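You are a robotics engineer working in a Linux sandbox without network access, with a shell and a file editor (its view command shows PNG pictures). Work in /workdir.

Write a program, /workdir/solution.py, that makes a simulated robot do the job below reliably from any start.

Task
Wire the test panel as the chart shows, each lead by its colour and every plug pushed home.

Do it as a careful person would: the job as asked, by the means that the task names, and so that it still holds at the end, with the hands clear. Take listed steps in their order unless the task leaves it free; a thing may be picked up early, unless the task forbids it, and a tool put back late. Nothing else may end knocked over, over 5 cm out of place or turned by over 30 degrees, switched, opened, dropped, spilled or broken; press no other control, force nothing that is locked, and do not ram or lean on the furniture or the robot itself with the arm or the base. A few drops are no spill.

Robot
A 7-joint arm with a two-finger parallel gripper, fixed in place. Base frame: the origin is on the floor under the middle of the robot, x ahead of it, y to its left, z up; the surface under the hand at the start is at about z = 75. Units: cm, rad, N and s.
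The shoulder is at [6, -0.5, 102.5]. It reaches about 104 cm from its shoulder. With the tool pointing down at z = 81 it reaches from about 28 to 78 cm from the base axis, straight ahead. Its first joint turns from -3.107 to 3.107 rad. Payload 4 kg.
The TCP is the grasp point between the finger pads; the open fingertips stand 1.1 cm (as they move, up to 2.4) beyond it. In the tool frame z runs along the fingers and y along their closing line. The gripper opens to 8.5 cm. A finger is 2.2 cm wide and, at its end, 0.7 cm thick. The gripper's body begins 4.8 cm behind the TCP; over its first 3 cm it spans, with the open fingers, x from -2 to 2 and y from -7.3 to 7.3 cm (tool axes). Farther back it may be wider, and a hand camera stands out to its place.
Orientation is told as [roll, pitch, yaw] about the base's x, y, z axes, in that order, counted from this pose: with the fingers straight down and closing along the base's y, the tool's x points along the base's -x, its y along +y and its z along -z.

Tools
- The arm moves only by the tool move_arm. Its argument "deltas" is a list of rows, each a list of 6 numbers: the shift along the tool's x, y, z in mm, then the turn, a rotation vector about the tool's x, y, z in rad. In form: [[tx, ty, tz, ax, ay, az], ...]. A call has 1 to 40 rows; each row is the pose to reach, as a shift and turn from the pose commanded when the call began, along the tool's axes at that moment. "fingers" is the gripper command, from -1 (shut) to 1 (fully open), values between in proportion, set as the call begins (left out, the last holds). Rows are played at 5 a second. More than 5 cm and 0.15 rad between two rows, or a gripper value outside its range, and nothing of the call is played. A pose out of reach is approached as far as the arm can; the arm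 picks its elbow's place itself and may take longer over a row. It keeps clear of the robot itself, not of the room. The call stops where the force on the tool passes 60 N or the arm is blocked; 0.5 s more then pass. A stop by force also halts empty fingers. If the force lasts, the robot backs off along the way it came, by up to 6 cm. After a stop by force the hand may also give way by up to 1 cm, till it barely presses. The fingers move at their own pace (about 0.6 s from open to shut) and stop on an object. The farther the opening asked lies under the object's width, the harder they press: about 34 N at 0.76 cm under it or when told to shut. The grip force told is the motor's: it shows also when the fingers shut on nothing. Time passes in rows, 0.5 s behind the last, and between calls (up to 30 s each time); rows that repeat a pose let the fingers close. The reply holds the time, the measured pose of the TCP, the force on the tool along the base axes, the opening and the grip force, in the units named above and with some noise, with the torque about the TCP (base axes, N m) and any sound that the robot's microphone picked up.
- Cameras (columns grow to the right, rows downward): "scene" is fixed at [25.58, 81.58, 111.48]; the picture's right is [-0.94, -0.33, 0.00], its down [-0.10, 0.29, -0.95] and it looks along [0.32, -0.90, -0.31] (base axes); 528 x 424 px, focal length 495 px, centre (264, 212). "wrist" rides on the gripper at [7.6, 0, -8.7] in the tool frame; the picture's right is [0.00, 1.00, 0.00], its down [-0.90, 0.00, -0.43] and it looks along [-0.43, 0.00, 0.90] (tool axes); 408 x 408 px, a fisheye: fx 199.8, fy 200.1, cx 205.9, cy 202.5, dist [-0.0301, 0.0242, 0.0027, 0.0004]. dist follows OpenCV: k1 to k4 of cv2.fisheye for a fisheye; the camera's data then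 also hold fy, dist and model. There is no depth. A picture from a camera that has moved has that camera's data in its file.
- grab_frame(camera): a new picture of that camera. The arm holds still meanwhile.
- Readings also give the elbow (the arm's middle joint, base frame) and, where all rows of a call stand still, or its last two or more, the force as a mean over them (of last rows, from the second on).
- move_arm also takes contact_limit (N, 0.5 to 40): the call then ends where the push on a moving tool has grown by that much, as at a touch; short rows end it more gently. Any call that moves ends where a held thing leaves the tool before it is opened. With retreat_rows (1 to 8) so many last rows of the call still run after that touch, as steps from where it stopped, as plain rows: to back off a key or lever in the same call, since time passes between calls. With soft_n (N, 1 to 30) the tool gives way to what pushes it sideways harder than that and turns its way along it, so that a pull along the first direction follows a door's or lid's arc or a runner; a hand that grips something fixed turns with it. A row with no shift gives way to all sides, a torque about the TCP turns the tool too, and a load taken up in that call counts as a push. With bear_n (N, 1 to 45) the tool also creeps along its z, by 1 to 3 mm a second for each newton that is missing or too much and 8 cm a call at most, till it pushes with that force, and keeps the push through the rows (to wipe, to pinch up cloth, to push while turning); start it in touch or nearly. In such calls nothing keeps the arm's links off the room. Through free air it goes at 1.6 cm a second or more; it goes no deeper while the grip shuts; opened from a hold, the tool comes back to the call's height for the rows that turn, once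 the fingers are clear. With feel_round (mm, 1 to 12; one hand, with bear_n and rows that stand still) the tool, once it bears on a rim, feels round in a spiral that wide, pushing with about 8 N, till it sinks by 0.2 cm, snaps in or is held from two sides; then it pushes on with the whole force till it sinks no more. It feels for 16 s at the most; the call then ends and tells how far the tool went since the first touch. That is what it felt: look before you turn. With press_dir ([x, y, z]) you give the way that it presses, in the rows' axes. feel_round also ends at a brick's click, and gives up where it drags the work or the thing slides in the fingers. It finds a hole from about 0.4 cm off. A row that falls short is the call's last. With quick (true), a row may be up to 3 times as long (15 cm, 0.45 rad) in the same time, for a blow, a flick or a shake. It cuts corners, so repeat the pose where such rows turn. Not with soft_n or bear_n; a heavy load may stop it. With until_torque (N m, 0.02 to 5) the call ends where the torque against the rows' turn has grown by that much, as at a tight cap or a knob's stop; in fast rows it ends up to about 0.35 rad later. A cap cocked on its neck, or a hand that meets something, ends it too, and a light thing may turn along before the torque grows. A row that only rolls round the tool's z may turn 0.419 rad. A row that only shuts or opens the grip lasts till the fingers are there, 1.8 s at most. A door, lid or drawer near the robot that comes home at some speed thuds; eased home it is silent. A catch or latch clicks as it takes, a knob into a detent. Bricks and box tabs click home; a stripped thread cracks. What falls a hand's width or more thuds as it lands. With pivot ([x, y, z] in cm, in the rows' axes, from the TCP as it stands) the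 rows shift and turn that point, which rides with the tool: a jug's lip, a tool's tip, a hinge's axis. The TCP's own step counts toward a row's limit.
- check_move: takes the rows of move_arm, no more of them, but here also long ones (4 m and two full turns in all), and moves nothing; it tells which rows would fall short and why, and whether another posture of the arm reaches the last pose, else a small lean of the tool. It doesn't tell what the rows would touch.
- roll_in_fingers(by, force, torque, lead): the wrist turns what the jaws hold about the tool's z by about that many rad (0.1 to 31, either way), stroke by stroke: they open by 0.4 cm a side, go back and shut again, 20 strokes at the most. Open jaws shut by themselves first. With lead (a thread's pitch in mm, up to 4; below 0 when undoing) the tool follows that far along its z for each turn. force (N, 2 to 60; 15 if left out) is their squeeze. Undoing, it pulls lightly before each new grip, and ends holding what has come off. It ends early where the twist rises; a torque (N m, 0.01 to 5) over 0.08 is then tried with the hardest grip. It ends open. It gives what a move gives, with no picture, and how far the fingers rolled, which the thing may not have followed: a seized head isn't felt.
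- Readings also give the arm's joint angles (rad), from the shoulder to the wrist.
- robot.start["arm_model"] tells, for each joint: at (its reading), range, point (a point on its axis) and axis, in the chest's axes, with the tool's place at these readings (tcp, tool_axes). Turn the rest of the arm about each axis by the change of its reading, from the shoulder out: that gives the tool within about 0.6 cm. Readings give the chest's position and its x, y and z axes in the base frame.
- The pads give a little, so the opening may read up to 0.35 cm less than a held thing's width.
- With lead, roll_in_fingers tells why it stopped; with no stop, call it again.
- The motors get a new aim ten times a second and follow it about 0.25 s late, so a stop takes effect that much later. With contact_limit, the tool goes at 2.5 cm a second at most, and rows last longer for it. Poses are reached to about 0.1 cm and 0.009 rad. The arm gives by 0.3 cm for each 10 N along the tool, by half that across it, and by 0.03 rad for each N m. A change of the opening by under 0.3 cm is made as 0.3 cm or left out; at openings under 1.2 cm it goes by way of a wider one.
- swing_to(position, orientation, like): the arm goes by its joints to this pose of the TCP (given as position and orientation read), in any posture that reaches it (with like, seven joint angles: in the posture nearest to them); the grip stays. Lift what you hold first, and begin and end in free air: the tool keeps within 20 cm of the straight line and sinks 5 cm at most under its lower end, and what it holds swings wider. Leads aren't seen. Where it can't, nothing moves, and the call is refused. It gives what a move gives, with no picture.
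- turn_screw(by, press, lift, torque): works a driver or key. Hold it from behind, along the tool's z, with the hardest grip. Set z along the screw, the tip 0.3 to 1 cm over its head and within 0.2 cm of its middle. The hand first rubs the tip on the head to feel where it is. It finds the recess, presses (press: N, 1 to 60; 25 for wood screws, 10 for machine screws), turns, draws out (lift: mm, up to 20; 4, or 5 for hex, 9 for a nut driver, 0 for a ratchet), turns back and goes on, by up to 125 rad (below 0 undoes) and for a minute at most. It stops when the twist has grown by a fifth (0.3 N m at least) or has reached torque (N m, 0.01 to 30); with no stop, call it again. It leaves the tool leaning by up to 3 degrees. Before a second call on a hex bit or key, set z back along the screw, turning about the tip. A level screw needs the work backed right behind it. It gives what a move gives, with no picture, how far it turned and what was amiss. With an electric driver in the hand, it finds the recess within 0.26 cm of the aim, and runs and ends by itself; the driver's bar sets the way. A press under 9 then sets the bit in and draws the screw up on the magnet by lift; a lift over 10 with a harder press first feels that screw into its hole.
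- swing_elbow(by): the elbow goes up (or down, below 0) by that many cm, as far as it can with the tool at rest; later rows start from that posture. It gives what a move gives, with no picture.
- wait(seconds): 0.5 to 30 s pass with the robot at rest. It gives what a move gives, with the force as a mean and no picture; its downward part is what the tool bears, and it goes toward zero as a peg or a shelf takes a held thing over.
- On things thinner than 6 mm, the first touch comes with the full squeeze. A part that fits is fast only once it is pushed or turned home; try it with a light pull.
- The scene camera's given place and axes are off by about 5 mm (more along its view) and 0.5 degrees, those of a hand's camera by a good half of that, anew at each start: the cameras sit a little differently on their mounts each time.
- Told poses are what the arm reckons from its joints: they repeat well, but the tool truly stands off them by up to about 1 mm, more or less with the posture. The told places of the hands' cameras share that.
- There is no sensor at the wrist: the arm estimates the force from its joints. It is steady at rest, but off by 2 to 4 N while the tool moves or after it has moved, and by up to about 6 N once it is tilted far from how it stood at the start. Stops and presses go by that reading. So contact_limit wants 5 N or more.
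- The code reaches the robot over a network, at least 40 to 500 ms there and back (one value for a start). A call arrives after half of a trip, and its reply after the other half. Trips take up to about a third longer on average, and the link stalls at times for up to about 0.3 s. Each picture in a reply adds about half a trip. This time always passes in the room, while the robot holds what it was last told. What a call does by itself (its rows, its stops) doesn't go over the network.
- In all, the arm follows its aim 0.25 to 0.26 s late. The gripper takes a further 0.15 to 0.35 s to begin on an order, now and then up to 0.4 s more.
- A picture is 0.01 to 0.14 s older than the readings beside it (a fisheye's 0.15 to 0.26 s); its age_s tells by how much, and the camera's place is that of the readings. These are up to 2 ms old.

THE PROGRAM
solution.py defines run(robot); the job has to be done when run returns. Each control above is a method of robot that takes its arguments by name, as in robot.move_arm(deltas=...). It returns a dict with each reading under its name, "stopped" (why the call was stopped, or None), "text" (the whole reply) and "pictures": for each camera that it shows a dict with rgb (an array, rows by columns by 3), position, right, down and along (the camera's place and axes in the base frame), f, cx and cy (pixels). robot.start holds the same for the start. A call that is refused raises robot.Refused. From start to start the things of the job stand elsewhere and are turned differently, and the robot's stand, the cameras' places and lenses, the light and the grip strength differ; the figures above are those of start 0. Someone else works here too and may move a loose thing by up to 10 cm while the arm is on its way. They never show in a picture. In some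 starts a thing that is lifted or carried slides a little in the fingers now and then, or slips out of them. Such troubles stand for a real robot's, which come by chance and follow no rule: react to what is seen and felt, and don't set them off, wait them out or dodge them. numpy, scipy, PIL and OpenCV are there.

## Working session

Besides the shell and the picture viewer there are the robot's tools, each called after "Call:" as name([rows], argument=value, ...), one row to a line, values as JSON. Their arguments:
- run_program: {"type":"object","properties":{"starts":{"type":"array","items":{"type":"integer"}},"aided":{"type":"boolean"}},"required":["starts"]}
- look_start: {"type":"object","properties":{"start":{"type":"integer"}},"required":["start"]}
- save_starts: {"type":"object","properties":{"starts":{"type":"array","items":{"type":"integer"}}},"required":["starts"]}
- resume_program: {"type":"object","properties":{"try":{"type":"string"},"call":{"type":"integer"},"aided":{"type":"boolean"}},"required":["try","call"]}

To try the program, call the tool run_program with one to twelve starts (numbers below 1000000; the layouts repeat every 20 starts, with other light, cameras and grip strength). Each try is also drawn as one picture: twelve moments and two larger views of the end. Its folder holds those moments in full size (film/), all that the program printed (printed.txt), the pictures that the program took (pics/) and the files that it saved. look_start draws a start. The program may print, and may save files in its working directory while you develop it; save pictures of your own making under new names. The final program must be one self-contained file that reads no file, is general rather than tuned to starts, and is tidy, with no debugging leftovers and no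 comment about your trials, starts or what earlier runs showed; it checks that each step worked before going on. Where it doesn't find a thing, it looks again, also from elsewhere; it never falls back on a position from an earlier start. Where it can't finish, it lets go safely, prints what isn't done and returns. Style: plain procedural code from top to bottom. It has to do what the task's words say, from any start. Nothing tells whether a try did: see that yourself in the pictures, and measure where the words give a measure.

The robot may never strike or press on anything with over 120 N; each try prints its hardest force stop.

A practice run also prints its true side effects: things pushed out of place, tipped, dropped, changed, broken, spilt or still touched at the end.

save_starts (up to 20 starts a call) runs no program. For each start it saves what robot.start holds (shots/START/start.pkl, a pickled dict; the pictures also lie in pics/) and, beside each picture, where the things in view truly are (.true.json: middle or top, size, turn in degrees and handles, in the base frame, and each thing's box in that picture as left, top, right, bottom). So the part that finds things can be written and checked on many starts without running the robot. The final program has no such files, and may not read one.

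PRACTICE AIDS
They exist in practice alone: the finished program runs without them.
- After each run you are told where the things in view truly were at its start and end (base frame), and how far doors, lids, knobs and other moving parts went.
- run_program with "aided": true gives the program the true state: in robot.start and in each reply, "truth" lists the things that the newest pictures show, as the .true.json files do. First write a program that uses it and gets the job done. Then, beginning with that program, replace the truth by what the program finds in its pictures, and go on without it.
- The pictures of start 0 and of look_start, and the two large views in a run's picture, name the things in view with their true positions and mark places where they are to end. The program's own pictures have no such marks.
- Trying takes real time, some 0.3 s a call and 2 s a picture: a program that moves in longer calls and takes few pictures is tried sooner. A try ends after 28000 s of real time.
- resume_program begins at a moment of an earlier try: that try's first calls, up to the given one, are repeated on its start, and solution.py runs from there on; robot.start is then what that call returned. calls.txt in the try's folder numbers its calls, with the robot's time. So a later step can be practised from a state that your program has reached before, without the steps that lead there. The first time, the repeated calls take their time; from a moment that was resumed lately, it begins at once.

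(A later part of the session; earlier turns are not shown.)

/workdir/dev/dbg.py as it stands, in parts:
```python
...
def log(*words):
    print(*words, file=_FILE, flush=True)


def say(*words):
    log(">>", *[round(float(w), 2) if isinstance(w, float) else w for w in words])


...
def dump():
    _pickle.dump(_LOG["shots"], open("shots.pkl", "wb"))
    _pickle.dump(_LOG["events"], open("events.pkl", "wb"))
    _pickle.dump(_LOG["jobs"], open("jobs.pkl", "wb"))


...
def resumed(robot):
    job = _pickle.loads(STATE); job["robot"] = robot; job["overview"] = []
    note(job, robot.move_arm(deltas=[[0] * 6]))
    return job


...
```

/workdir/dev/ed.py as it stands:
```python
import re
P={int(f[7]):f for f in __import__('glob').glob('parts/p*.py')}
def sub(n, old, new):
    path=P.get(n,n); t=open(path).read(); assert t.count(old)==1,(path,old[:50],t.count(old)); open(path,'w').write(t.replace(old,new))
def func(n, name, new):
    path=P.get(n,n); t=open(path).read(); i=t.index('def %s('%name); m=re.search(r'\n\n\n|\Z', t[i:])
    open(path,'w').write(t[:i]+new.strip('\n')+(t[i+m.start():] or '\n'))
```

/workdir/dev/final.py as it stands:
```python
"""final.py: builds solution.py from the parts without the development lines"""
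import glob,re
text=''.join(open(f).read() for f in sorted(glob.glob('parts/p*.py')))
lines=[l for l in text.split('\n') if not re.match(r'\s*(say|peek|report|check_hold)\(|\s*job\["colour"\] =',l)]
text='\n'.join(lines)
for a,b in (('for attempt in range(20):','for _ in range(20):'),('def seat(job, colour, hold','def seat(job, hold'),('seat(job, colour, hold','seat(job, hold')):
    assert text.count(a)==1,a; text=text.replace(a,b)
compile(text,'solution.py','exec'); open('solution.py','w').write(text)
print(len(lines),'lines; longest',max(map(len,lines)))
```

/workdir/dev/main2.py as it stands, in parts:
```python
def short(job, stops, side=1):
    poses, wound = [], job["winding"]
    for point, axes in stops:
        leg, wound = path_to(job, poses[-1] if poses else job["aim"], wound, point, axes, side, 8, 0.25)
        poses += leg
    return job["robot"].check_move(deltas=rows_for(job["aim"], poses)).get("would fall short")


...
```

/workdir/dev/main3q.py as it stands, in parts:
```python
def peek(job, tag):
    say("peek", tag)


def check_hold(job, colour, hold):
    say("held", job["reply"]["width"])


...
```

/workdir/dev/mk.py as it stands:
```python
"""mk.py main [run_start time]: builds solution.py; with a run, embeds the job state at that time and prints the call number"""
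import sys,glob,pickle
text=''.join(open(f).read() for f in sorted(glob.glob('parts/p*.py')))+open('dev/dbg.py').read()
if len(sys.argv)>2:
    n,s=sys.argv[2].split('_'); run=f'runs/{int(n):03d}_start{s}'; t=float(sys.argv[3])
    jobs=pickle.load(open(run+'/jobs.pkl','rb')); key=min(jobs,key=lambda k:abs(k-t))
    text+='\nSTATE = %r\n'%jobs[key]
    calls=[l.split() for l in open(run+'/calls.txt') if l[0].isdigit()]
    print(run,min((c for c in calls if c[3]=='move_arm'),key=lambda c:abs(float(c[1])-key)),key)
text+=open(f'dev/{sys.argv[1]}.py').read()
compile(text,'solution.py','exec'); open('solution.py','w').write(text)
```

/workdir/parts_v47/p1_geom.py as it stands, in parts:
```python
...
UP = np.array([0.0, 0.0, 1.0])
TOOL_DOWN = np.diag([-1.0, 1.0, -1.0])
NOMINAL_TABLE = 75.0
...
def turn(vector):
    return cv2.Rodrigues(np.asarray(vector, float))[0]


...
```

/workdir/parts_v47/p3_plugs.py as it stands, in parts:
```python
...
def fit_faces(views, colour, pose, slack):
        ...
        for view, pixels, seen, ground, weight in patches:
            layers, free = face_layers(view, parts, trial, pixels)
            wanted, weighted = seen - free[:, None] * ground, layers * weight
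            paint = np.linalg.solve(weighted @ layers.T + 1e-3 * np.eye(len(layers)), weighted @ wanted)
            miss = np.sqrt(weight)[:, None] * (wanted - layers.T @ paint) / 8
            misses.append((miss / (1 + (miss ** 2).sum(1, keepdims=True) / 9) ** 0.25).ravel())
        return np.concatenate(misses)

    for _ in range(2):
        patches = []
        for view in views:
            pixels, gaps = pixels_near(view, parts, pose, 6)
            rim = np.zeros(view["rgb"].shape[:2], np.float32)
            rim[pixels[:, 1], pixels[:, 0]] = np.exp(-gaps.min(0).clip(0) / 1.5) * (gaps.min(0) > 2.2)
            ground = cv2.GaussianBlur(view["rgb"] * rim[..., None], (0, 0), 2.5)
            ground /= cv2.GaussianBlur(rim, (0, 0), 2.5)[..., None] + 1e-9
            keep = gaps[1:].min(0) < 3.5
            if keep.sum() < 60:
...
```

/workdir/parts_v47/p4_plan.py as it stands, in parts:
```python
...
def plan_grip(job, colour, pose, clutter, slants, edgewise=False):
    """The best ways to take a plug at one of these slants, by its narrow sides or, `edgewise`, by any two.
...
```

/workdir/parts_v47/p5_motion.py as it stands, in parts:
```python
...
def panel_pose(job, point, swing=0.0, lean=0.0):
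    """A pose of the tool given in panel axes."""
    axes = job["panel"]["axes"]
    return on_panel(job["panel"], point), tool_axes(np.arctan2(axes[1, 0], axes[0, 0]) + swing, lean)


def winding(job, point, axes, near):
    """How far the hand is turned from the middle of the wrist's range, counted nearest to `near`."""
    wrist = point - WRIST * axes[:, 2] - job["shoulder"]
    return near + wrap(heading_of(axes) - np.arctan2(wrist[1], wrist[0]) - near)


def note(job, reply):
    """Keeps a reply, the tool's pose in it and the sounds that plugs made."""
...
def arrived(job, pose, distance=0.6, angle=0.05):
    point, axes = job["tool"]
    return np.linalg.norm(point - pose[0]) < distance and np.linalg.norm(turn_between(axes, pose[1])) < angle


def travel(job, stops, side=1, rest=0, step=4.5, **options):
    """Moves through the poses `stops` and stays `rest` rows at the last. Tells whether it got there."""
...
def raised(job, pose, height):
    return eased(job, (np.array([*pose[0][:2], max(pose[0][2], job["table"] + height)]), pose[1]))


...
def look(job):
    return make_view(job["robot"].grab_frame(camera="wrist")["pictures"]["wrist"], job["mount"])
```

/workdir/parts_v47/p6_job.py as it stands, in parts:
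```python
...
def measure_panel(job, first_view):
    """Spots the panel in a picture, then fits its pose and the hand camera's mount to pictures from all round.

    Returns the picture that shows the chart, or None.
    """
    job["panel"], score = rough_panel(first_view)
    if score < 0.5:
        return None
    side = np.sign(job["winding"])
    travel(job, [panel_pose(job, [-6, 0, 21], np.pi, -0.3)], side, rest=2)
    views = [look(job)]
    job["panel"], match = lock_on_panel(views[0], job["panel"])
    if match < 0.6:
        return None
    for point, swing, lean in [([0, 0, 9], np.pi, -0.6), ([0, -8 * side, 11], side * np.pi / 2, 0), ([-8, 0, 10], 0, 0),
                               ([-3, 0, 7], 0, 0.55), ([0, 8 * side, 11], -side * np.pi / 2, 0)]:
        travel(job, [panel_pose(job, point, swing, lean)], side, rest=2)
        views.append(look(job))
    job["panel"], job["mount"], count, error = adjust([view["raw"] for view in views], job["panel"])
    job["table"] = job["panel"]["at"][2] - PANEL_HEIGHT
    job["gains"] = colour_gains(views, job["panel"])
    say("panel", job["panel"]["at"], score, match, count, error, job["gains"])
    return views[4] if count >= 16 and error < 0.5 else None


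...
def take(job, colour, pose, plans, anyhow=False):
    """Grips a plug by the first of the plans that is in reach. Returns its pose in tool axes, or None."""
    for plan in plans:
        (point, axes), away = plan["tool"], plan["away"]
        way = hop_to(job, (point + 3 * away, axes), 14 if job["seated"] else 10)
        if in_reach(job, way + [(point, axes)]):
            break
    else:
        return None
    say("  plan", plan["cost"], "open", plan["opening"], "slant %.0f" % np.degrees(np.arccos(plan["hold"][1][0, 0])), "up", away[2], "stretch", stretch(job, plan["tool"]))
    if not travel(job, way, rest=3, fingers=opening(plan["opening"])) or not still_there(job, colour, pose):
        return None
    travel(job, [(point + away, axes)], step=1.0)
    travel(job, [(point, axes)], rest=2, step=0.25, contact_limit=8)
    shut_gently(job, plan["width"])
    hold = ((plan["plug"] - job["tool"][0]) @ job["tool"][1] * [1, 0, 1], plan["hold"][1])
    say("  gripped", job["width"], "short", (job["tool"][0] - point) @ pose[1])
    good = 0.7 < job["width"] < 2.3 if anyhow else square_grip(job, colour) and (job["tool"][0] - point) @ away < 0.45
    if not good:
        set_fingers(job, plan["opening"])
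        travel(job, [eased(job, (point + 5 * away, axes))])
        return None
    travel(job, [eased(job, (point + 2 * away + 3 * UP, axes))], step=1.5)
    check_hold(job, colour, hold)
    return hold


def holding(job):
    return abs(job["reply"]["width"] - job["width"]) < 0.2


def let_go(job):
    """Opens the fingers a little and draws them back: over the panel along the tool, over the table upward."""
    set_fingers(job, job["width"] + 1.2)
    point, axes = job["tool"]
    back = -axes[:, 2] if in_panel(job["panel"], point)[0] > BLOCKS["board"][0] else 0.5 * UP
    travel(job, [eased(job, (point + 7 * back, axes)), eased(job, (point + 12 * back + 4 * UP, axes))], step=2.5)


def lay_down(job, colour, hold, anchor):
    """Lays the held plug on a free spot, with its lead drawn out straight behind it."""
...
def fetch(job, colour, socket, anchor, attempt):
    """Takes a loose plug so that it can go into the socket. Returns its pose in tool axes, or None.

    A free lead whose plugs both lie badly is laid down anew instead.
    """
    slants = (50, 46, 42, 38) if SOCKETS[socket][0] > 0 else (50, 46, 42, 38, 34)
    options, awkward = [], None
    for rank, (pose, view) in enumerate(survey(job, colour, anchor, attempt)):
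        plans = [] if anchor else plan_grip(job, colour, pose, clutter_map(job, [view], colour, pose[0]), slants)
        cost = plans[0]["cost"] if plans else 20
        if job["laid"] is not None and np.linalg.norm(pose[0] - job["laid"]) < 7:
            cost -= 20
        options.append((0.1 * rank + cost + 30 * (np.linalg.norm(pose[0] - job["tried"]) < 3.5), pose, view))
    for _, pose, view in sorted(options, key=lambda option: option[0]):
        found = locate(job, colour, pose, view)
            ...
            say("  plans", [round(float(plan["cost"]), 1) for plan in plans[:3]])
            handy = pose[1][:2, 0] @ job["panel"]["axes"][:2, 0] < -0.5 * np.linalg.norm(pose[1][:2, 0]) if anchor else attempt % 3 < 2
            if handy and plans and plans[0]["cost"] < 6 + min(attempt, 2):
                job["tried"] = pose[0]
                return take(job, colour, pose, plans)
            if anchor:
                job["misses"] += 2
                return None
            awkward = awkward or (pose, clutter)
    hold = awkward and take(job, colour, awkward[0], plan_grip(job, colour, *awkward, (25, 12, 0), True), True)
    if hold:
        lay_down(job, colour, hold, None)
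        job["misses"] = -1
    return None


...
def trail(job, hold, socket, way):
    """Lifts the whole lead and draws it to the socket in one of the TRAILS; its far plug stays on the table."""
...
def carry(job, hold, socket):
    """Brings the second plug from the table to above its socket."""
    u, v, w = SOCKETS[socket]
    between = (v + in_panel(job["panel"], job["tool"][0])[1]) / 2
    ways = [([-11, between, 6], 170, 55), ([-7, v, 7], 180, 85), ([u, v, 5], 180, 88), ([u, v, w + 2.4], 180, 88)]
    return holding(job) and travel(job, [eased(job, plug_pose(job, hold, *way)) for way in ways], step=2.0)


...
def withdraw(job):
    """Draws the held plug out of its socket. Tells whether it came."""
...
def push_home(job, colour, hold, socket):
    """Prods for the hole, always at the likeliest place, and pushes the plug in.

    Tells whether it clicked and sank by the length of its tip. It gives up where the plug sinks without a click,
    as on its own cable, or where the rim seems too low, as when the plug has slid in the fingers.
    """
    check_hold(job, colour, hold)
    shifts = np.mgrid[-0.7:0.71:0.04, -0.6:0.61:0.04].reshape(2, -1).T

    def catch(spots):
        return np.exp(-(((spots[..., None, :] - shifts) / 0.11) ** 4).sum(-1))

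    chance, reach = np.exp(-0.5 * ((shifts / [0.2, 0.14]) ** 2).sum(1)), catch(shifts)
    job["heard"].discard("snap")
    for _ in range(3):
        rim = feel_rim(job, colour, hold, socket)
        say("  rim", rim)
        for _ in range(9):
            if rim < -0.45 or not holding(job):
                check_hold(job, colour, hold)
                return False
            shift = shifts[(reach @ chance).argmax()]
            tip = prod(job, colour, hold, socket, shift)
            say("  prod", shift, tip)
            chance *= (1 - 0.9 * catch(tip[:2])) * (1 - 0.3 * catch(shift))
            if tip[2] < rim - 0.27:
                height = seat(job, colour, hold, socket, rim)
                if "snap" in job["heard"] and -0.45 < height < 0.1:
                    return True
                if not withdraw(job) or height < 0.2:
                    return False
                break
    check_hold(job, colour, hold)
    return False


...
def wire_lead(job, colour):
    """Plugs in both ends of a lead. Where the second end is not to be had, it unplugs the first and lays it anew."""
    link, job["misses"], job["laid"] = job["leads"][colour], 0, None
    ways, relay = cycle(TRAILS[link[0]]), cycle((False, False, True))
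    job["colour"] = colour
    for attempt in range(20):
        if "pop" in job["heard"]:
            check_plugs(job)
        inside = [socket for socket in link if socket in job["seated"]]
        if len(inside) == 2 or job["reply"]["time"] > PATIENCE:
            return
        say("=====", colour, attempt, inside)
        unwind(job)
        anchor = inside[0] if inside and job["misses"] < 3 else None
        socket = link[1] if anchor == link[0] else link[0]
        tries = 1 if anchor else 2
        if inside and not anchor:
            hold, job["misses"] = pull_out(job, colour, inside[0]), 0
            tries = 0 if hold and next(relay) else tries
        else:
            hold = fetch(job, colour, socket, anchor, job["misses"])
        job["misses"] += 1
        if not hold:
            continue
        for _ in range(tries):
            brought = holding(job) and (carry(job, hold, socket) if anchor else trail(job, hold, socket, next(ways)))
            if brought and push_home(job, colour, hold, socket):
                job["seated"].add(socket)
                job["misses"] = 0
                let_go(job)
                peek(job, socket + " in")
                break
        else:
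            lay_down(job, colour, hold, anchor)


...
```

```bash
cd /workdir && python3 - <<'EOF'
import sys; sys.path.insert(0,'dev')
from ed import *
func(5,'unwind','''
def swing_clear(job):
    """Swings the raised, empty hand before the panel, into a posture with all joints mid-range."""
    point, axes = panel_pose(job, [-25, 0, 24])
    bearing = np.arctan2(*(point - job["shoulder"])[1::-1])
    orientation = Rotation.from_matrix(axes @ TOOL_DOWN).as_euler("xyz").tolist()
    posture = [bearing + 0.3, 0.3, 0.35, 1.7, 0, 1.2, winding(job, point, axes, 0.0)]
    if job["tool"][0][2] > NOMINAL_TABLE + 20:
        with suppress(job["robot"].Refused):
            note(job, job["robot"].swing_to(position=point.tolist(), orientation=orientation, like=posture))
    say("  unwound", np.round(job["reply"]["joint angles"], 1))


def unwind(job):
    """Where the wrist or the shoulder has rolled over, lifts the hand and takes a plain posture again."""
    joints, bearing = job["reply"]["joint angles"], np.arctan2(*(job["tool"][0] - job["shoulder"])[1::-1])
    if abs(joints[4]) > 1.3 or abs(joints[0] - bearing) > 1.9:
        travel(job, [raised(job, job["tool"], 28)])
        swing_clear(job)
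''')
sub(6,'''    side = np.sign(job["winding"])
    travel(job, [panel_pose(job, [-6, 0, 21], np.pi, -0.3)], side, rest=2)
''','''    swing_clear(job)
    above = panel_pose(job, [-6, 0, 21], np.pi, -0.3)
    side = np.sign(winding(job, *above, 0.0))
    travel(job, [above], side, rest=2)
''')
sub(6,'''        travel(job, [panel_pose(job, point, swing, lean)], side, rest=2)
        views.append(look(job))
''','''        goal = panel_pose(job, point, swing, lean)
        travel(job, [goal], side, rest=2)
        if not arrived(job, goal, 6.0, 0.4):
            travel(job, [(job["tool"][0] + 12 * UP, job["tool"][1])])
            return None
        views.append(look(job))
''')
sub(6,'options, awkward = [], None','options, awkward = [], []')
sub(6,'''            awkward = awkward or (pose, clutter)
    hold = awkward and take(job, colour, awkward[0], plan_grip(job, colour, *awkward, (25, 12, 0), True), True)
    if hold:
        lay_down(job, colour, hold, None)
        job["misses"] = -1
    return None
''','''            awkward.append((pose, clutter))
    for pose, clutter in awkward[1::-1] if job["laid"] is not None else awkward:
        hold = take(job, colour, pose, plan_grip(job, colour, pose, clutter, (25, 12, 0), True), True)
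        if hold:
            lay_down(job, colour, hold, None)
            job["misses"] = -1
            break
    return None
''')
sub(6,'''    A free lead whose plugs both lie badly is laid down anew instead.''','''    A free lead whose plugs both lie badly is laid down anew instead, by each end in turn.''')
sub(6,'''    Tells whether it clicked and sank by the length of its tip. It gives up where the plug sinks without a click,
    as on its own cable, or where the rim seems too low, as when the plug has slid in the fingers.
''','''    Returns "home" if it clicked and sank by the length of its tip, "caught" if it stopped just short, as on
    its own cable, or "missed" if no hole is found, as when the plug has slid or tilted in the fingers.
''')
sub(6,'''    for _ in range(3):
        rim = feel_rim''','''    for _ in range(2):
        rim = feel_rim''')
sub(6,'''                check_hold(job, colour, hold)
                return False
            shift''','''                check_hold(job, colour, hold)
                return "missed"
            shift''')
sub(6,'''-0.45 < height < 0.1:
                    return True
                if not withdraw(job) or height < 0.2:
                    return False
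                break
    check_hold(job, colour, hold)
    return False
''','''-0.45 < height < 0.04:
                    return "home"
                if not withdraw(job) or height < 0.2:
                    return "caught"
                break
    check_hold(job, colour, hold)
    return "missed"
''')
sub(6,'''        for _ in range(tries):
            brought = holding(job) and (carry(job, hold, socket) if anchor else trail(job, hold, socket, next(ways)))
            if brought and push_home(job, colour, hold, socket):
                job["seated"].add(socket)
                job["misses"] = 0
                let_go(job)
                peek(job, socket + " in")
                break
        else:
            lay_down(job, colour, hold, anchor)
''','''        outcome = None
        for _ in range(tries):
            if holding(job) and (carry(job, hold, socket) if anchor else trail(job, hold, socket, next(ways))):
                outcome = push_home(job, colour, hold, socket)
                say("  outcome", outcome)
            if outcome in ("home", "missed"):
                break
        if outcome == "home":
            job["seated"].add(socket)
            job["misses"] = 0
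            let_go(job)
            peek(job, socket + " in")
        else:
            lay_down(job, colour, hold, anchor)
''')
EOF
cat > dev/m_k.py <<'EOF'


def run(robot):
    job = resumed(robot)
    job["reply"]["time"]
    global PATIENCE
    PATIENCE = job["reply"]["time"] + 700
    try:
        wire_lead(job, "yellow")
    except Exception:
        log(traceback.format_exc()); print("CRASH")
    print(sorted(job["seated"]))
    dump()
EOF
python3 - <<'EOF'
# wire_lead resets job["laid"]; keep the resumed one for this test
t=open('/workdir/dev/m_k.py').read()
t=t.replace('    job["reply"]["time"]\n','''    global fetch
    laid, real = [job["laid"]], fetch

    def fetch(job, *a):
        if laid:
            job["laid"] = laid.pop()
        return real(job, *a)
''')
open('/workdir/dev/m_k.py','w').write(t)
EOF
python3 dev/mk.py m_k 55_115 1215.8
python3 - <<'EOF'
import re,glob,numpy as np
mx=0
for f in glob.glob('/workdir/runs/04[15]*/log.txt'):
    for l in open(f,errors='ignore'):
        m=re.match(r'   t\S+ .* q \[(.*?)\]',l)
        if m:
            q=[float(x) for x in m.group(1).split()]
            if q[1]<-0.05 and abs(q[2])>1.3: mx+=1; print(f[14:25],l[:9],q) if mx<12 else 0
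print(mx)
EOF
```

```text
runs/055_start115 ['529', '1215.8', 's', 'move_arm'] 1215.8
041_start18    t5610. [1.27, -0.75, 2.83, 1.04, 0.06, 2.05, 1.06]
041_start18    t5614. [1.55, -1.25, 2.59, 1.0, 0.04, 1.76, 0.69]
041_start18    t5615. [1.55, -1.31, 2.59, 0.97, 0.07, 1.75, 0.7]
041_start18    t5618. [1.55, -1.31, 2.59, 0.97, 0.07, 1.74, 0.7]
041_start18    t5619. [1.53, -1.07, 2.57, 1.09, 0.03, 1.75, 0.64]
041_start18    t5624. [1.99, -0.56, 2.7, 1.47, 0.25, 1.18, -0.9]
041_start18    t5628. [0.98, -0.27, 2.56, 1.91, 0.18, 1.02, -0.07]
041_start18    t5632. [1.34, -0.64, 2.53, 1.97, 0.58, 0.83, 0.04]
041_start18    t5635. [1.74, -0.57, 2.48, 2.16, 0.53, 0.72, -0.41]
041_start18    t5641. [1.33, -0.58, 2.67, 2.04, 0.26, 0.69, -0.89]
041_start18    t5644. [0.82, -0.46, 2.68, 2.29, 0.32, 0.59, -0.49]
719
```

Call:
resume_program(try="055_start115", call=529, aided=true)

```text
start 115: the program ran to its end; ended at 1683 s after 203 calls; force stops 0; side effects: none; picture: runs/056_start115/film.png
truly, at the start (base frame, cm): blue lead middle [57.5, -19.8, 75.4]; blue plug middle [57.2, -4.9, 75.6], turned 2.0 degrees; blue plug middle [58.1, -34.6, 75.6], turned 2.0 degrees; yellow lead middle [54.4, 26.7, 75.4]; yellow plug middle [54.6, 41.5, 75.6], turned -1.0 degrees; yellow plug middle [54.2, 11.9, 75.6], turned -1.0 degrees; white lead middle [60.1, -8.4, 75.3]; white plug middle [61.3, 6.2, 75.4], turned -5.0 degrees; white plug middle [59.6, -23.1, 75.4], turned 0.0 degrees; red lead middle [51.6, 19.0, 75.3]; red plug middle [51.5, 33.7, 75.5], turned 0.0 degrees; red plug middle [51.6, 4.3, 75.5], turned 0.0 degrees
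truly, at the end (base frame, cm): blue lead middle [73.1, 15.6, 84.4]; blue plug middle [69.6, 11.3, 80.6], turned 90.0 degrees; blue plug middle [69.6, 19.7, 79.9], turned 90.0 degrees; yellow lead middle [67.4, 0.0, 84.4]; yellow plug middle [69.5, -5.9, 80.0], turned 90.0 degrees; yellow plug middle [69.5, 2.2, 80.8], turned 90.0 degrees; white lead middle [76.8, 14.3, 83.4]; white plug middle [73.6, 11.3, 80.9], turned 89.0 degrees; white plug middle [79.2, 20.7, 80.3], turned 90.0 degrees; red lead middle [76.4, -1.3, 81.8]; red plug middle [79.0, -6.6, 80.9], turned -90.0 degrees; red plug middle [73.7, 2.3, 81.1], turned -75.0 degrees; wiring chart middle [94.9, 10.6, 88.3], turned -91.0 degrees
['12 V POWER', 'COMPUTER', 'ELBOW', 'M1', 'M2', 'POWER', 'SHOULDER', 'USB']
```

```bash
cd /workdir && cat > dev/brief.sh <<'EOF'
#!/bin/bash
r=${1:-$(ls -d runs/* | tail -1)}
grep -a ">>" $r/log.txt | grep -av "shot\|confirm\|spotted\|plans \[\]\|hang\|unwound\|prod" | sed 's/>> *//; s/ err(d,w,n).*tilt [-0-9.]* \[(.*//; s/^held.*tilt \([-0-9.]*\).*/t\1/; s/\[scene [0-9]*\] //; s/ short.*//; s/ open.*//; s/  */ /g' | tr '\n' '|' | sed 's/=====/\n/g' | cut -c1-${2:-420}; echo
EOF
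chmod +x dev/brief.sh; dev/brief.sh
```

```text
 yellow 0 []|faces [-26.9 13.3 -3.6] rpy [115. 1. 154.]|faces [-34.1 -10.7 -4.1] rpy [ 89. -7. -124.]|plan 4.25|gripped 1.25|t-3.4|lay down [-22. 4.36 -0.85] 1.25|laid down t1294 [-25.2 7.2 -3.3] y68 t76; [-29.2 -12.6 -3.6] y40 t90;|
 yellow 1 []|faces [-25.7 7.5 -3.5] rpy [-39. 1. -30.]|plans [6.8, 6.9, 7.0]|faces [-30.1 -12.9 -3.7] rpy [ 92. 1. -54.]|plan 1.75|gripped 1.2|t-0.6|lay down [-22.3 -4.34 -0.85] 1.2|laid down t1355 [-26.1 20. -3.5] y-68 t90; [-24.1 -5.5 -3.2] y-69 t75;|
 yellow 2 []|faces [-24.2 -5.4 -3.3] rpy [ 93. 15. -68.]|faces [-26.2 19.9 -3.5] rpy [-31. 1. 22.]|plans [4.5, 4.8, 4.9]|plan 4.54|gripped 1.51|t-1.0|trail (20, 15, 10, 2, 165)|t-2.3|rim 0.24|push ELBOW 0 -0.35 [-0.17 0.01 -0.12] {'snap'} [4.4 1.9 0.9]|t-0.9|outcome home|ELBOW in t1440 [ -2. -12.9 0.4] y89 t0; [-13.5 -0.1 -2.5] y-8 t52;|
 yellow 3 ['ELBOW']|faces [-13.5 -0.1 -2.6] rpy [ 90. 38. 172.]|
 yellow 4 ['ELBOW']|regrip ELBOW 1.49 [-0.01 0.01 -0.05]|pulled [ 0.51 -0.01 2.02] {'pop', 'snap'} 1.49|trail (20, 12, 9.5, 2, 165)|t-0.1|rim 0.06|push ELBOW 0 -0.12 [-0.12 -0.02 -0.06] {'snap'} [ 7.8 1.89 -1.1 ]|t-2.0|outcome home|ELBOW in t1519 [ -2. -12.9 0.5] y89 t1; [-13.2 -2. -2.4] y2 t51;|
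 yellow 5 ['ELBOW']|faces [-13.1 -1.9 -2.5] rpy [ -86. 40. -176.]|
 yellow 6 ['ELBOW']|regrip ELBOW 1.49 [-0.1 0.03 0.03]|pulled [ 0.58 -0.09 1.89] {'pop', 'snap'} 1.49|trail (21, 3, 4, 2, 175)|t-1.8|rim 0.17|push ELBOW 0 -0.13 [-0.02 0.03 0.04] {'snap'} [ 6.9 0.29 -1.7 ]|t-0.7|outcome home|ELBOW in t1597 [ -2. -12.9 0.5] y89 t1; [-14.7 -7.1 -3.6] y-39 t80;|
 yellow 7 ['ELBOW']|faces [-14.6 -7. -3.7] rpy [ 3. 11. -129.]|plans [0.4, 0.7, 0.8]|plan 0.42|gripped 1.51|t-1.8|t-0.6|rim 0.26|push M2 0 -0.11 [-0.06 0.02 0.15] {'snap'} [ 6.8 1.39 -0.6 ]|t0.3|outcome home|M2 in t1683 [ -2.1 -12.7 0.6] y89 t6; [-2.1 -4.6 1.4] y89 t4;|
```

```bash
cd /workdir && python3 dev/mk.py main3q
```

```text
(no output)
```

Call:
run_program(starts=[114,115,234,221,141,147,135,136,138,139], aided=true)

```text
start 114: the program ran to its end; ended at 640 s after 281 calls; force stops 0; side effects: none; picture: runs/057_start114/film.png
truly, at the start (base frame, cm): blue lead middle [45.9, 8.3, 75.4]; blue plug middle [44.4, 23.1, 75.6], turned 6.0 degrees; blue plug middle [47.5, -6.4, 75.6], turned 6.0 degrees; yellow lead middle [55.5, 42.9, 75.4]; yellow plug middle [59.9, 57.1, 75.6], turned -18.0 degrees; yellow plug middle [51.0, 28.8, 75.6], turned -17.0 degrees; white lead middle [57.6, 6.9, 75.3]; white plug middle [55.7, 21.4, 75.4], turned 8.0 degrees; white plug middle [59.7, -7.6, 75.4], turned 8.0 degrees; red lead middle [50.3, 46.4, 75.3]; red plug middle [55.3, 60.2, 75.5], turned -20.0 degrees; red plug middle [45.1, 32.7, 75.5], turned -20.0 degrees
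truly, at the end (base frame, cm): blue lead middle [68.1, 34.3, 84.9]; blue plug middle [64.6, 31.3, 80.7], turned 91.0 degrees; blue plug middle [64.5, 39.6, 79.9], turned 90.0 degrees; yellow lead middle [67.8, 15.9, 85.0]; yellow plug middle [64.6, 22.3, 80.7], turned -90.0 degrees; yellow plug middle [64.6, 13.9, 79.9], turned -90.0 degrees; white lead middle [71.6, 34.3, 83.2]; white plug middle [68.6, 31.2, 80.9], turned 89.0 degrees; white plug middle [74.1, 40.7, 80.3], turned 90.0 degrees; red lead middle [71.0, 19.9, 83.8]; red plug middle [68.6, 22.3, 80.8], turned 90.0 degrees; red plug middle [74.0, 13.4, 80.8], turned 180.0 degrees; wiring chart middle [90.0, 24.5, 88.3], turned -91.0 degrees
All four leads are plugged in.

start 115: the program ran to its end; ended at 808 s after 320 calls; force stops 0; side effects: none; picture: runs/057_start115/film.png
truly, at the start (base frame, cm): blue lead middle [57.5, -19.8, 75.4]; blue plug middle [57.2, -4.9, 75.6], turned 2.0 degrees; blue plug middle [58.1, -34.6, 75.6], turned 2.0 degrees; yellow lead middle [54.4, 26.7, 75.4]; yellow plug middle [54.6, 41.5, 75.6], turned -1.0 degrees; yellow plug middle [54.2, 11.9, 75.6], turned -1.0 degrees; white lead middle [60.1, -8.4, 75.3]; white plug middle [61.3, 6.2, 75.4], turned -5.0 degrees; white plug middle [59.6, -23.1, 75.4], turned 0.0 degrees; red lead middle [51.6, 19.0, 75.3]; red plug middle [51.5, 33.7, 75.5], turned 0.0 degrees; red plug middle [51.6, 4.3, 75.5], turned 0.0 degrees
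truly, at the end (base frame, cm): blue lead middle [72.4, 15.8, 84.8]; blue plug middle [69.6, 11.3, 80.6], turned 90.0 degrees; blue plug middle [69.6, 19.7, 79.8], turned 89.0 degrees; yellow lead middle [73.0, -3.6, 83.9]; yellow plug middle [69.6, 2.3, 80.6], turned -89.0 degrees; yellow plug middle [69.6, -6.1, 79.8], turned -90.0 degrees; white lead middle [76.4, 14.2, 82.9]; white plug middle [73.6, 11.3, 80.9], turned 90.0 degrees; white plug middle [79.1, 20.7, 80.3], turned 90.0 degrees; red lead middle [79.5, -0.1, 85.1]; red plug middle [79.2, -6.6, 80.8], turned 180.0 degrees; red plug middle [73.6, 2.3, 80.9], turned -90.0 degrees; wiring chart middle [94.9, 10.6, 88.3], turned -91.0 degrees
All four leads are plugged in.

start 234: the program ran to its end; ended at 634 s after 256 calls; force stops 0; side effects: none; picture: runs/057_start234/film.png
truly, at the start (base frame, cm): blue lead middle [45.9, 8.3, 75.4]; blue plug middle [44.4, 23.1, 75.6], turned 6.0 degrees; blue plug middle [47.5, -6.4, 75.6], turned 6.0 degrees; yellow lead middle [55.5, 43.0, 75.4]; yellow plug middle [59.9, 57.2, 75.6], turned -17.0 degrees; yellow plug middle [50.9, 28.8, 75.6], turned -17.0 degrees; white lead middle [57.6, 6.9, 75.3]; white plug middle [55.7, 21.4, 75.4], turned 8.0 degrees; white plug middle [59.7, -7.6, 75.4], turned 8.0 degrees; red lead middle [50.3, 46.4, 75.3]; red plug middle [55.3, 60.2, 75.5], turned -20.0 degrees; red plug middle [45.1, 32.7, 75.5], turned -20.0 degrees
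truly, at the end (base frame, cm): blue lead middle [68.5, 35.1, 84.8]; blue plug middle [64.6, 31.3, 80.6], turned 90.0 degrees; blue plug middle [64.6, 39.7, 79.8], turned 90.0 degrees; yellow lead middle [67.9, 16.5, 83.6]; yellow plug middle [64.6, 22.3, 80.6], turned -90.0 degrees; yellow plug middle [64.6, 13.9, 79.8], turned -90.0 degrees; white lead middle [73.9, 34.0, 84.5]; white plug middle [68.6, 31.3, 80.8], turned 90.0 degrees; white plug middle [74.1, 40.7, 80.2], turned 89.0 degrees; red lead middle [71.8, 19.4, 83.6]; red plug middle [68.6, 22.3, 80.8], turned 90.0 degrees; red plug middle [74.1, 13.4, 80.8], turned 91.0 degrees; wiring chart middle [90.0, 24.5, 88.3], turned -91.0 degrees
All four leads are plugged in.

start 221: the program ran to its end; ended at 2063 s after 899 calls; force stops 0; side effects: none; picture: runs/057_start221/film.png
truly, at the start (base frame, cm): blue lead middle [43.1, 6.0, 75.4]; blue plug middle [48.4, 19.8, 75.6], turned -21.0 degrees; blue plug middle [37.5, -7.8, 75.6], turned -25.0 degrees; yellow lead middle [52.9, 35.2, 75.4]; yellow plug middle [47.8, 49.2, 75.6], turned 20.0 degrees; yellow plug middle [57.9, 21.2, 75.6], turned 20.0 degrees; white lead middle [61.8, 8.7, 75.3]; white plug middle [62.6, 23.3, 75.4], turned -3.0 degrees; white plug middle [61.2, -5.9, 75.4], turned -3.0 degrees; red lead middle [51.9, 26.6, 75.3]; red plug middle [53.4, 41.2, 75.5], turned -6.0 degrees; red plug middle [50.1, 12.0, 75.5], turned -9.0 degrees
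truly, at the end (base frame, cm): blue lead middle [72.4, 25.4, 83.9]; blue plug middle [69.6, 21.3, 80.7], turned 90.0 degrees; blue plug middle [69.5, 29.7, 79.9], turned 90.0 degrees; yellow lead middle [66.7, 7.9, 79.8]; yellow plug middle [54.3, 7.8, 75.8], turned 104.0 degrees; yellow plug middle [69.6, 3.8, 79.8], turned 90.0 degrees; white lead middle [67.7, 17.8, 81.1]; white plug middle [73.7, 21.3, 80.9], turned 90.0 degrees; white plug middle [60.4, 19.0, 76.0], turned -10.0 degrees; red lead middle [76.7, 9.5, 83.7]; red plug middle [73.6, 12.3, 80.8], turned 90.0 degrees; red plug middle [79.1, 3.4, 80.8], turned 90.0 degrees; wiring chart middle [94.3, 17.7, 88.3], turned -89.0 degrees
Not done, no plug in: M2, COMPUTER

start 141: the program ran to its end; ended at 786 s after 283 calls; force stops 0; side effects: none; picture: runs/057_start141/film.png
truly, at the start (base frame, cm): blue lead middle [43.1, 6.0, 75.4]; blue plug middle [48.4, 19.8, 75.6], turned -21.0 degrees; blue plug middle [37.5, -7.8, 75.6], turned -25.0 degrees; yellow lead middle [52.9, 35.2, 75.4]; yellow plug middle [47.8, 49.2, 75.6], turned 20.0 degrees; yellow plug middle [57.9, 21.2, 75.6], turned 20.0 degrees; white lead middle [61.8, 8.7, 75.3]; white plug middle [62.6, 23.3, 75.4], turned -3.0 degrees; white plug middle [61.2, -5.9, 75.4], turned -3.0 degrees; red lead middle [51.9, 26.6, 75.3]; red plug middle [53.4, 41.2, 75.5], turned -6.0 degrees; red plug middle [50.1, 12.0, 75.5], turned -9.0 degrees
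truly, at the end (base frame, cm): blue lead middle [71.8, 23.9, 83.0]; blue plug middle [69.6, 29.7, 79.9], turned -90.0 degrees; blue plug middle [69.6, 21.3, 80.7], turned -90.0 degrees; yellow lead middle [73.0, 6.3, 83.6]; yellow plug middle [69.6, 12.2, 80.7], turned -90.0 degrees; yellow plug middle [69.6, 3.9, 79.9], turned -90.0 degrees; white lead middle [77.0, 24.6, 83.3]; white plug middle [79.1, 30.7, 80.2], turned -90.0 degrees; white plug middle [73.6, 21.3, 80.8], turned -90.0 degrees; red lead middle [79.3, 9.7, 85.5]; red plug middle [79.1, 3.4, 80.8], turned 179.0 degrees; red plug middle [73.6, 12.3, 80.8], turned -90.0 degrees; wiring chart middle [94.3, 17.7, 88.3], turned -89.0 degrees
All four leads are plugged in.

start 147: the program ran to its end; ended at 632 s after 261 calls; force stops 0; side effects: none; picture: runs/057_start147/film.png
truly, at the start (base frame, cm): blue lead middle [40.1, -2.1, 75.4]; blue plug middle [43.7, 12.3, 75.6], turned -14.0 degrees; blue plug middle [36.7, -16.6, 75.6], turned -14.0 degrees; yellow lead middle [51.6, 18.2, 75.4]; yellow plug middle [52.0, 33.1, 75.6], turned -2.0 degrees; yellow plug middle [51.1, 3.4, 75.6], turned -2.0 degrees; white lead middle [57.2, -6.5, 75.3]; white plug middle [55.5, 8.1, 75.4], turned 7.0 degrees; white plug middle [59.0, -21.0, 75.4], turned 7.0 degrees; red lead middle [58.1, 32.7, 75.3]; red plug middle [57.5, 47.4, 75.5], turned 2.0 degrees; red plug middle [58.5, 18.0, 75.5], turned 2.0 degrees; output flange middle [52.3, 59.3, 77.6], turned -80.0 degrees
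truly, at the end (base frame, cm): blue lead middle [67.3, 20.6, 84.6]; blue plug middle [64.5, 24.7, 79.9], turned -90.0 degrees; blue plug middle [64.6, 16.3, 80.7], turned -90.0 degrees; yellow lead middle [67.9, 1.3, 83.8]; yellow plug middle [64.6, 7.3, 80.6], turned -91.0 degrees; yellow plug middle [64.6, -1.1, 79.9], turned -90.0 degrees; white lead middle [74.0, 19.2, 84.7]; white plug middle [74.1, 25.7, 80.2], turned -91.0 degrees; white plug middle [68.6, 16.3, 80.8], turned -90.0 degrees; red lead middle [71.9, 4.3, 83.5]; red plug middle [68.6, 7.3, 80.8], turned 90.0 degrees; red plug middle [74.2, -1.6, 80.8], turned 90.0 degrees; wiring chart middle [88.9, 3.0, 88.3], turned -93.0 degrees
All four leads are plugged in.

start 135: the program ran to its end; ended at 1047 s after 448 calls; force stops 0; side effects: none; picture: runs/057_start135/film.png
truly, at the start (base frame, cm): blue lead middle [57.5, -19.8, 75.4]; blue plug middle [57.2, -4.9, 75.6], turned 2.0 degrees; blue plug middle [58.1, -34.6, 75.6], turned 2.0 degrees; yellow lead middle [54.4, 26.7, 75.4]; yellow plug middle [54.6, 41.5, 75.6], turned -1.0 degrees; yellow plug middle [54.2, 11.9, 75.6], turned -1.0 degrees; white lead middle [60.1, -8.4, 75.3]; white plug middle [61.3, 6.2, 75.4], turned -5.0 degrees; white plug middle [59.6, -23.1, 75.4], turned 0.0 degrees; red lead middle [51.6, 19.0, 75.3]; red plug middle [51.5, 33.7, 75.5], turned 0.0 degrees; red plug middle [51.6, 4.3, 75.5], turned 0.0 degrees; output flange middle [57.3, 54.3, 77.6], turned -80.0 degrees
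truly, at the end (base frame, cm): blue lead middle [72.4, 15.7, 84.8]; blue plug middle [69.6, 11.3, 80.6], turned 90.0 degrees; blue plug middle [69.6, 19.7, 79.9], turned 90.0 degrees; yellow lead middle [73.1, -3.6, 84.4]; yellow plug middle [69.6, -6.1, 79.8], turned 90.0 degrees; yellow plug middle [69.6, 2.3, 80.7], turned 90.0 degrees; white lead middle [76.8, 14.4, 83.5]; white plug middle [73.6, 11.3, 80.8], turned 90.0 degrees; white plug middle [79.1, 20.7, 80.3], turned 90.0 degrees; red lead middle [79.1, -0.2, 85.3]; red plug middle [79.0, -6.6, 80.9], turned -180.0 degrees; red plug middle [73.6, 2.3, 80.9], turned -90.0 degrees; wiring chart middle [94.9, 10.6, 88.3], turned -91.0 degrees
All four leads are plugged in.

start 136: the program ran to its end; ended at 822 s after 334 calls; force stops 0; side effects: none; picture: runs/057_start136/film.png
truly, at the start (base frame, cm): blue lead middle [56.4, -7.5, 75.4]; blue plug middle [51.0, 6.3, 75.6], turned 22.0 degrees; blue plug middle [62.0, -21.3, 75.6], turned 22.0 degrees; yellow lead middle [48.7, 46.6, 75.4]; yellow plug middle [44.0, 60.7, 75.6], turned 24.0 degrees; yellow plug middle [52.6, 32.3, 75.6], turned 17.0 degrees; white lead middle [52.3, -1.7, 75.3]; white plug middle [57.4, 12.0, 75.4], turned -20.0 degrees; white plug middle [47.4, -15.5, 75.4], turned -20.0 degrees; red lead middle [45.6, 38.7, 75.3]; red plug middle [45.0, 53.3, 75.5], turned 4.0 degrees; red plug middle [45.5, 24.0, 75.5], turned 0.0 degrees
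truly, at the end (base frame, cm): blue lead middle [65.4, 28.6, 82.8]; blue plug middle [64.6, 26.3, 80.6], turned 90.0 degrees; blue plug middle [64.6, 34.7, 79.8], turned 90.0 degrees; yellow lead middle [67.0, 13.8, 87.4]; yellow plug middle [64.6, 8.9, 79.8], turned 90.0 degrees; yellow plug middle [64.6, 17.3, 80.6], turned -90.0 degrees; white lead middle [71.4, 29.3, 82.7]; white plug middle [74.0, 35.7, 80.3], turned -91.0 degrees; white plug middle [68.6, 26.3, 80.9], turned -90.0 degrees; red lead middle [74.3, 14.8, 85.2]; red plug middle [74.1, 8.4, 80.8], turned 179.0 degrees; red plug middle [68.6, 17.3, 80.8], turned -90.0 degrees; wiring chart middle [89.4, 23.9, 88.3], turned -91.0 degrees
All four leads are plugged in.

start 138: the program ran to its end; ended at 647 s after 278 calls; force stops 0; side effects: none; picture: runs/057_start138/film.png
truly, at the start (base frame, cm): blue lead middle [12.3, -39.1, 75.4]; blue plug middle [26.4, -34.4, 75.6], turned -68.0 degrees; blue plug middle [-2.2, -41.9, 75.6], turned -85.0 degrees; yellow lead middle [29.2, -38.6, 75.4]; yellow plug middle [44.0, -40.1, 75.6], turned -93.0 degrees; yellow plug middle [14.4, -36.8, 75.8], turned -96.0 degrees; white lead middle [5.4, -45.6, 75.3]; white plug middle [20.0, -44.8, 75.4], turned -86.0 degrees; white plug middle [-9.3, -46.7, 75.4], turned -86.0 degrees; red lead middle [38.4, -51.6, 75.3]; red plug middle [53.0, -53.3, 75.5], turned -97.0 degrees; red plug middle [23.8, -49.8, 75.5], turned -97.0 degrees
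truly, at the end (base frame, cm): blue lead middle [30.8, -62.6, 84.7]; blue plug middle [34.7, -59.6, 79.8], turned -179.0 degrees; blue plug middle [26.2, -59.6, 80.6], turned 179.0 degrees; yellow lead middle [11.5, -62.9, 83.6]; yellow plug middle [17.2, -59.6, 80.6], turned -180.0 degrees; yellow plug middle [8.9, -59.6, 79.8], turned 180.0 degrees; white lead middle [29.0, -69.1, 84.9]; white plug middle [35.7, -69.1, 80.3], turned 180.0 degrees; white plug middle [26.3, -63.6, 80.8], turned 179.0 degrees; red lead middle [14.8, -69.5, 85.0]; red plug middle [8.4, -69.1, 80.8], turned 89.0 degrees; red plug middle [17.3, -63.7, 80.9], turned 180.0 degrees; wiring chart middle [21.6, -83.8, 88.3], turned 178.0 degrees
All four leads are plugged in.

start 139: the program ran to its end; ended at 1411 s after 527 calls; force stops 0; side effects: none; picture: runs/057_start139/film.png
truly, at the start (base frame, cm): blue lead middle [7.2, -42.8, 75.4]; blue plug middle [21.9, -41.2, 75.6], turned -83.0 degrees; blue plug middle [-7.6, -44.6, 75.6], turned -83.0 degrees; yellow lead middle [41.6, -44.8, 75.4]; yellow plug middle [56.4, -43.7, 75.6], turned -86.0 degrees; yellow plug middle [26.7, -45.7, 75.6], turned -86.0 degrees; white lead middle [-0.8, -52.2, 75.3]; white plug middle [13.7, -49.9, 75.4], turned -81.0 degrees; white plug middle [-15.2, -54.6, 75.4], turned -81.0 degrees; red lead middle [40.8, -51.2, 75.3]; red plug middle [55.4, -52.5, 75.5], turned -95.0 degrees; red plug middle [26.2, -49.7, 75.5], turned -95.0 degrees
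truly, at the end (base frame, cm): blue lead middle [30.6, -62.3, 84.8]; blue plug middle [34.7, -59.6, 79.9], turned 180.0 degrees; blue plug middle [26.3, -59.6, 80.7], turned 180.0 degrees; yellow lead middle [11.5, -63.0, 84.0]; yellow plug middle [17.2, -59.6, 80.6], turned -180.0 degrees; yellow plug middle [8.9, -59.6, 79.8], turned 180.0 degrees; white lead middle [29.2, -66.5, 82.9]; white plug middle [35.6, -69.1, 80.2], turned 180.0 degrees; white plug middle [26.3, -63.6, 80.8], turned 179.0 degrees; red lead middle [15.0, -65.9, 84.0]; red plug middle [17.3, -63.6, 80.8], turned 0.0 degrees; red plug middle [8.3, -69.1, 80.8], turned 90.0 degrees; wiring chart middle [20.8, -84.6, 88.3], turned 177.0 degrees
All four leads are plugged in.
```

```bash
cd /workdir; python3 dev/final.py; ls -d runs/* | tail -1
```

```text
1252 lines; longest 138
runs/057_start234
```

```bash
cd /workdir && python3 dev/sm.py 57 221; ls runs/057_start221; wc -l solution.py parts/*
```

```text
221 
  WHI: #5a d4-T30/7.5-T30/-3.5-FAIL2!!; #10b (-23,5)r143p79h296-nofit; #15b (-23,4)r112p73h278-nofit; #20b (-14,0)r84p30h177-nofit; #23b PULL-T24/9-FAIL1!; #23b (-15,9)r70p25h153-noplan; #26b PULL-T27/4-FAIL18; #26a badgrip0.91; #33a s5; #42a s6; #49a s; #56a d5-T25/-2-T30/7.5-FAIL16!; #63a d5-T30/-3.5-FAIL18; #68a s3; #77a noplan; #81a T24/9-FAIL2!; #88b (-9,5)r1p32h285-noplan; #90b PULLx1.6-NOWAY; #90a T27/4-FAIL2!; #95b (-11,3)r-25p-37h241-noplan; 
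  RED: #97a noplan; #101a T30/8.0-FAIL1!; #106b (-13,2)r86p25h176-FAIL1!; 
  BLU: #110a T26/6.5-FAIL1!; #115b (-17,6)r-11p13h187-FAIL1!; 
  YEL: #119a T20/15-T20/12-FAIL4!; #123a s; #128a T21/3-FAIL1!;
calls.txt
events.pkl
film
film.png
jobs.pkl
log.txt
pics
printed.txt
shots.pkl
solution.py
  1251 solution.py
   144 parts/p1_geom.py
   110 parts/p2_panel.py
   219 parts/p3_plugs.py
   165 parts/p4_plan.py
   146 parts/p5_motion.py
   497 parts/p6_job.py
  2532 total
```

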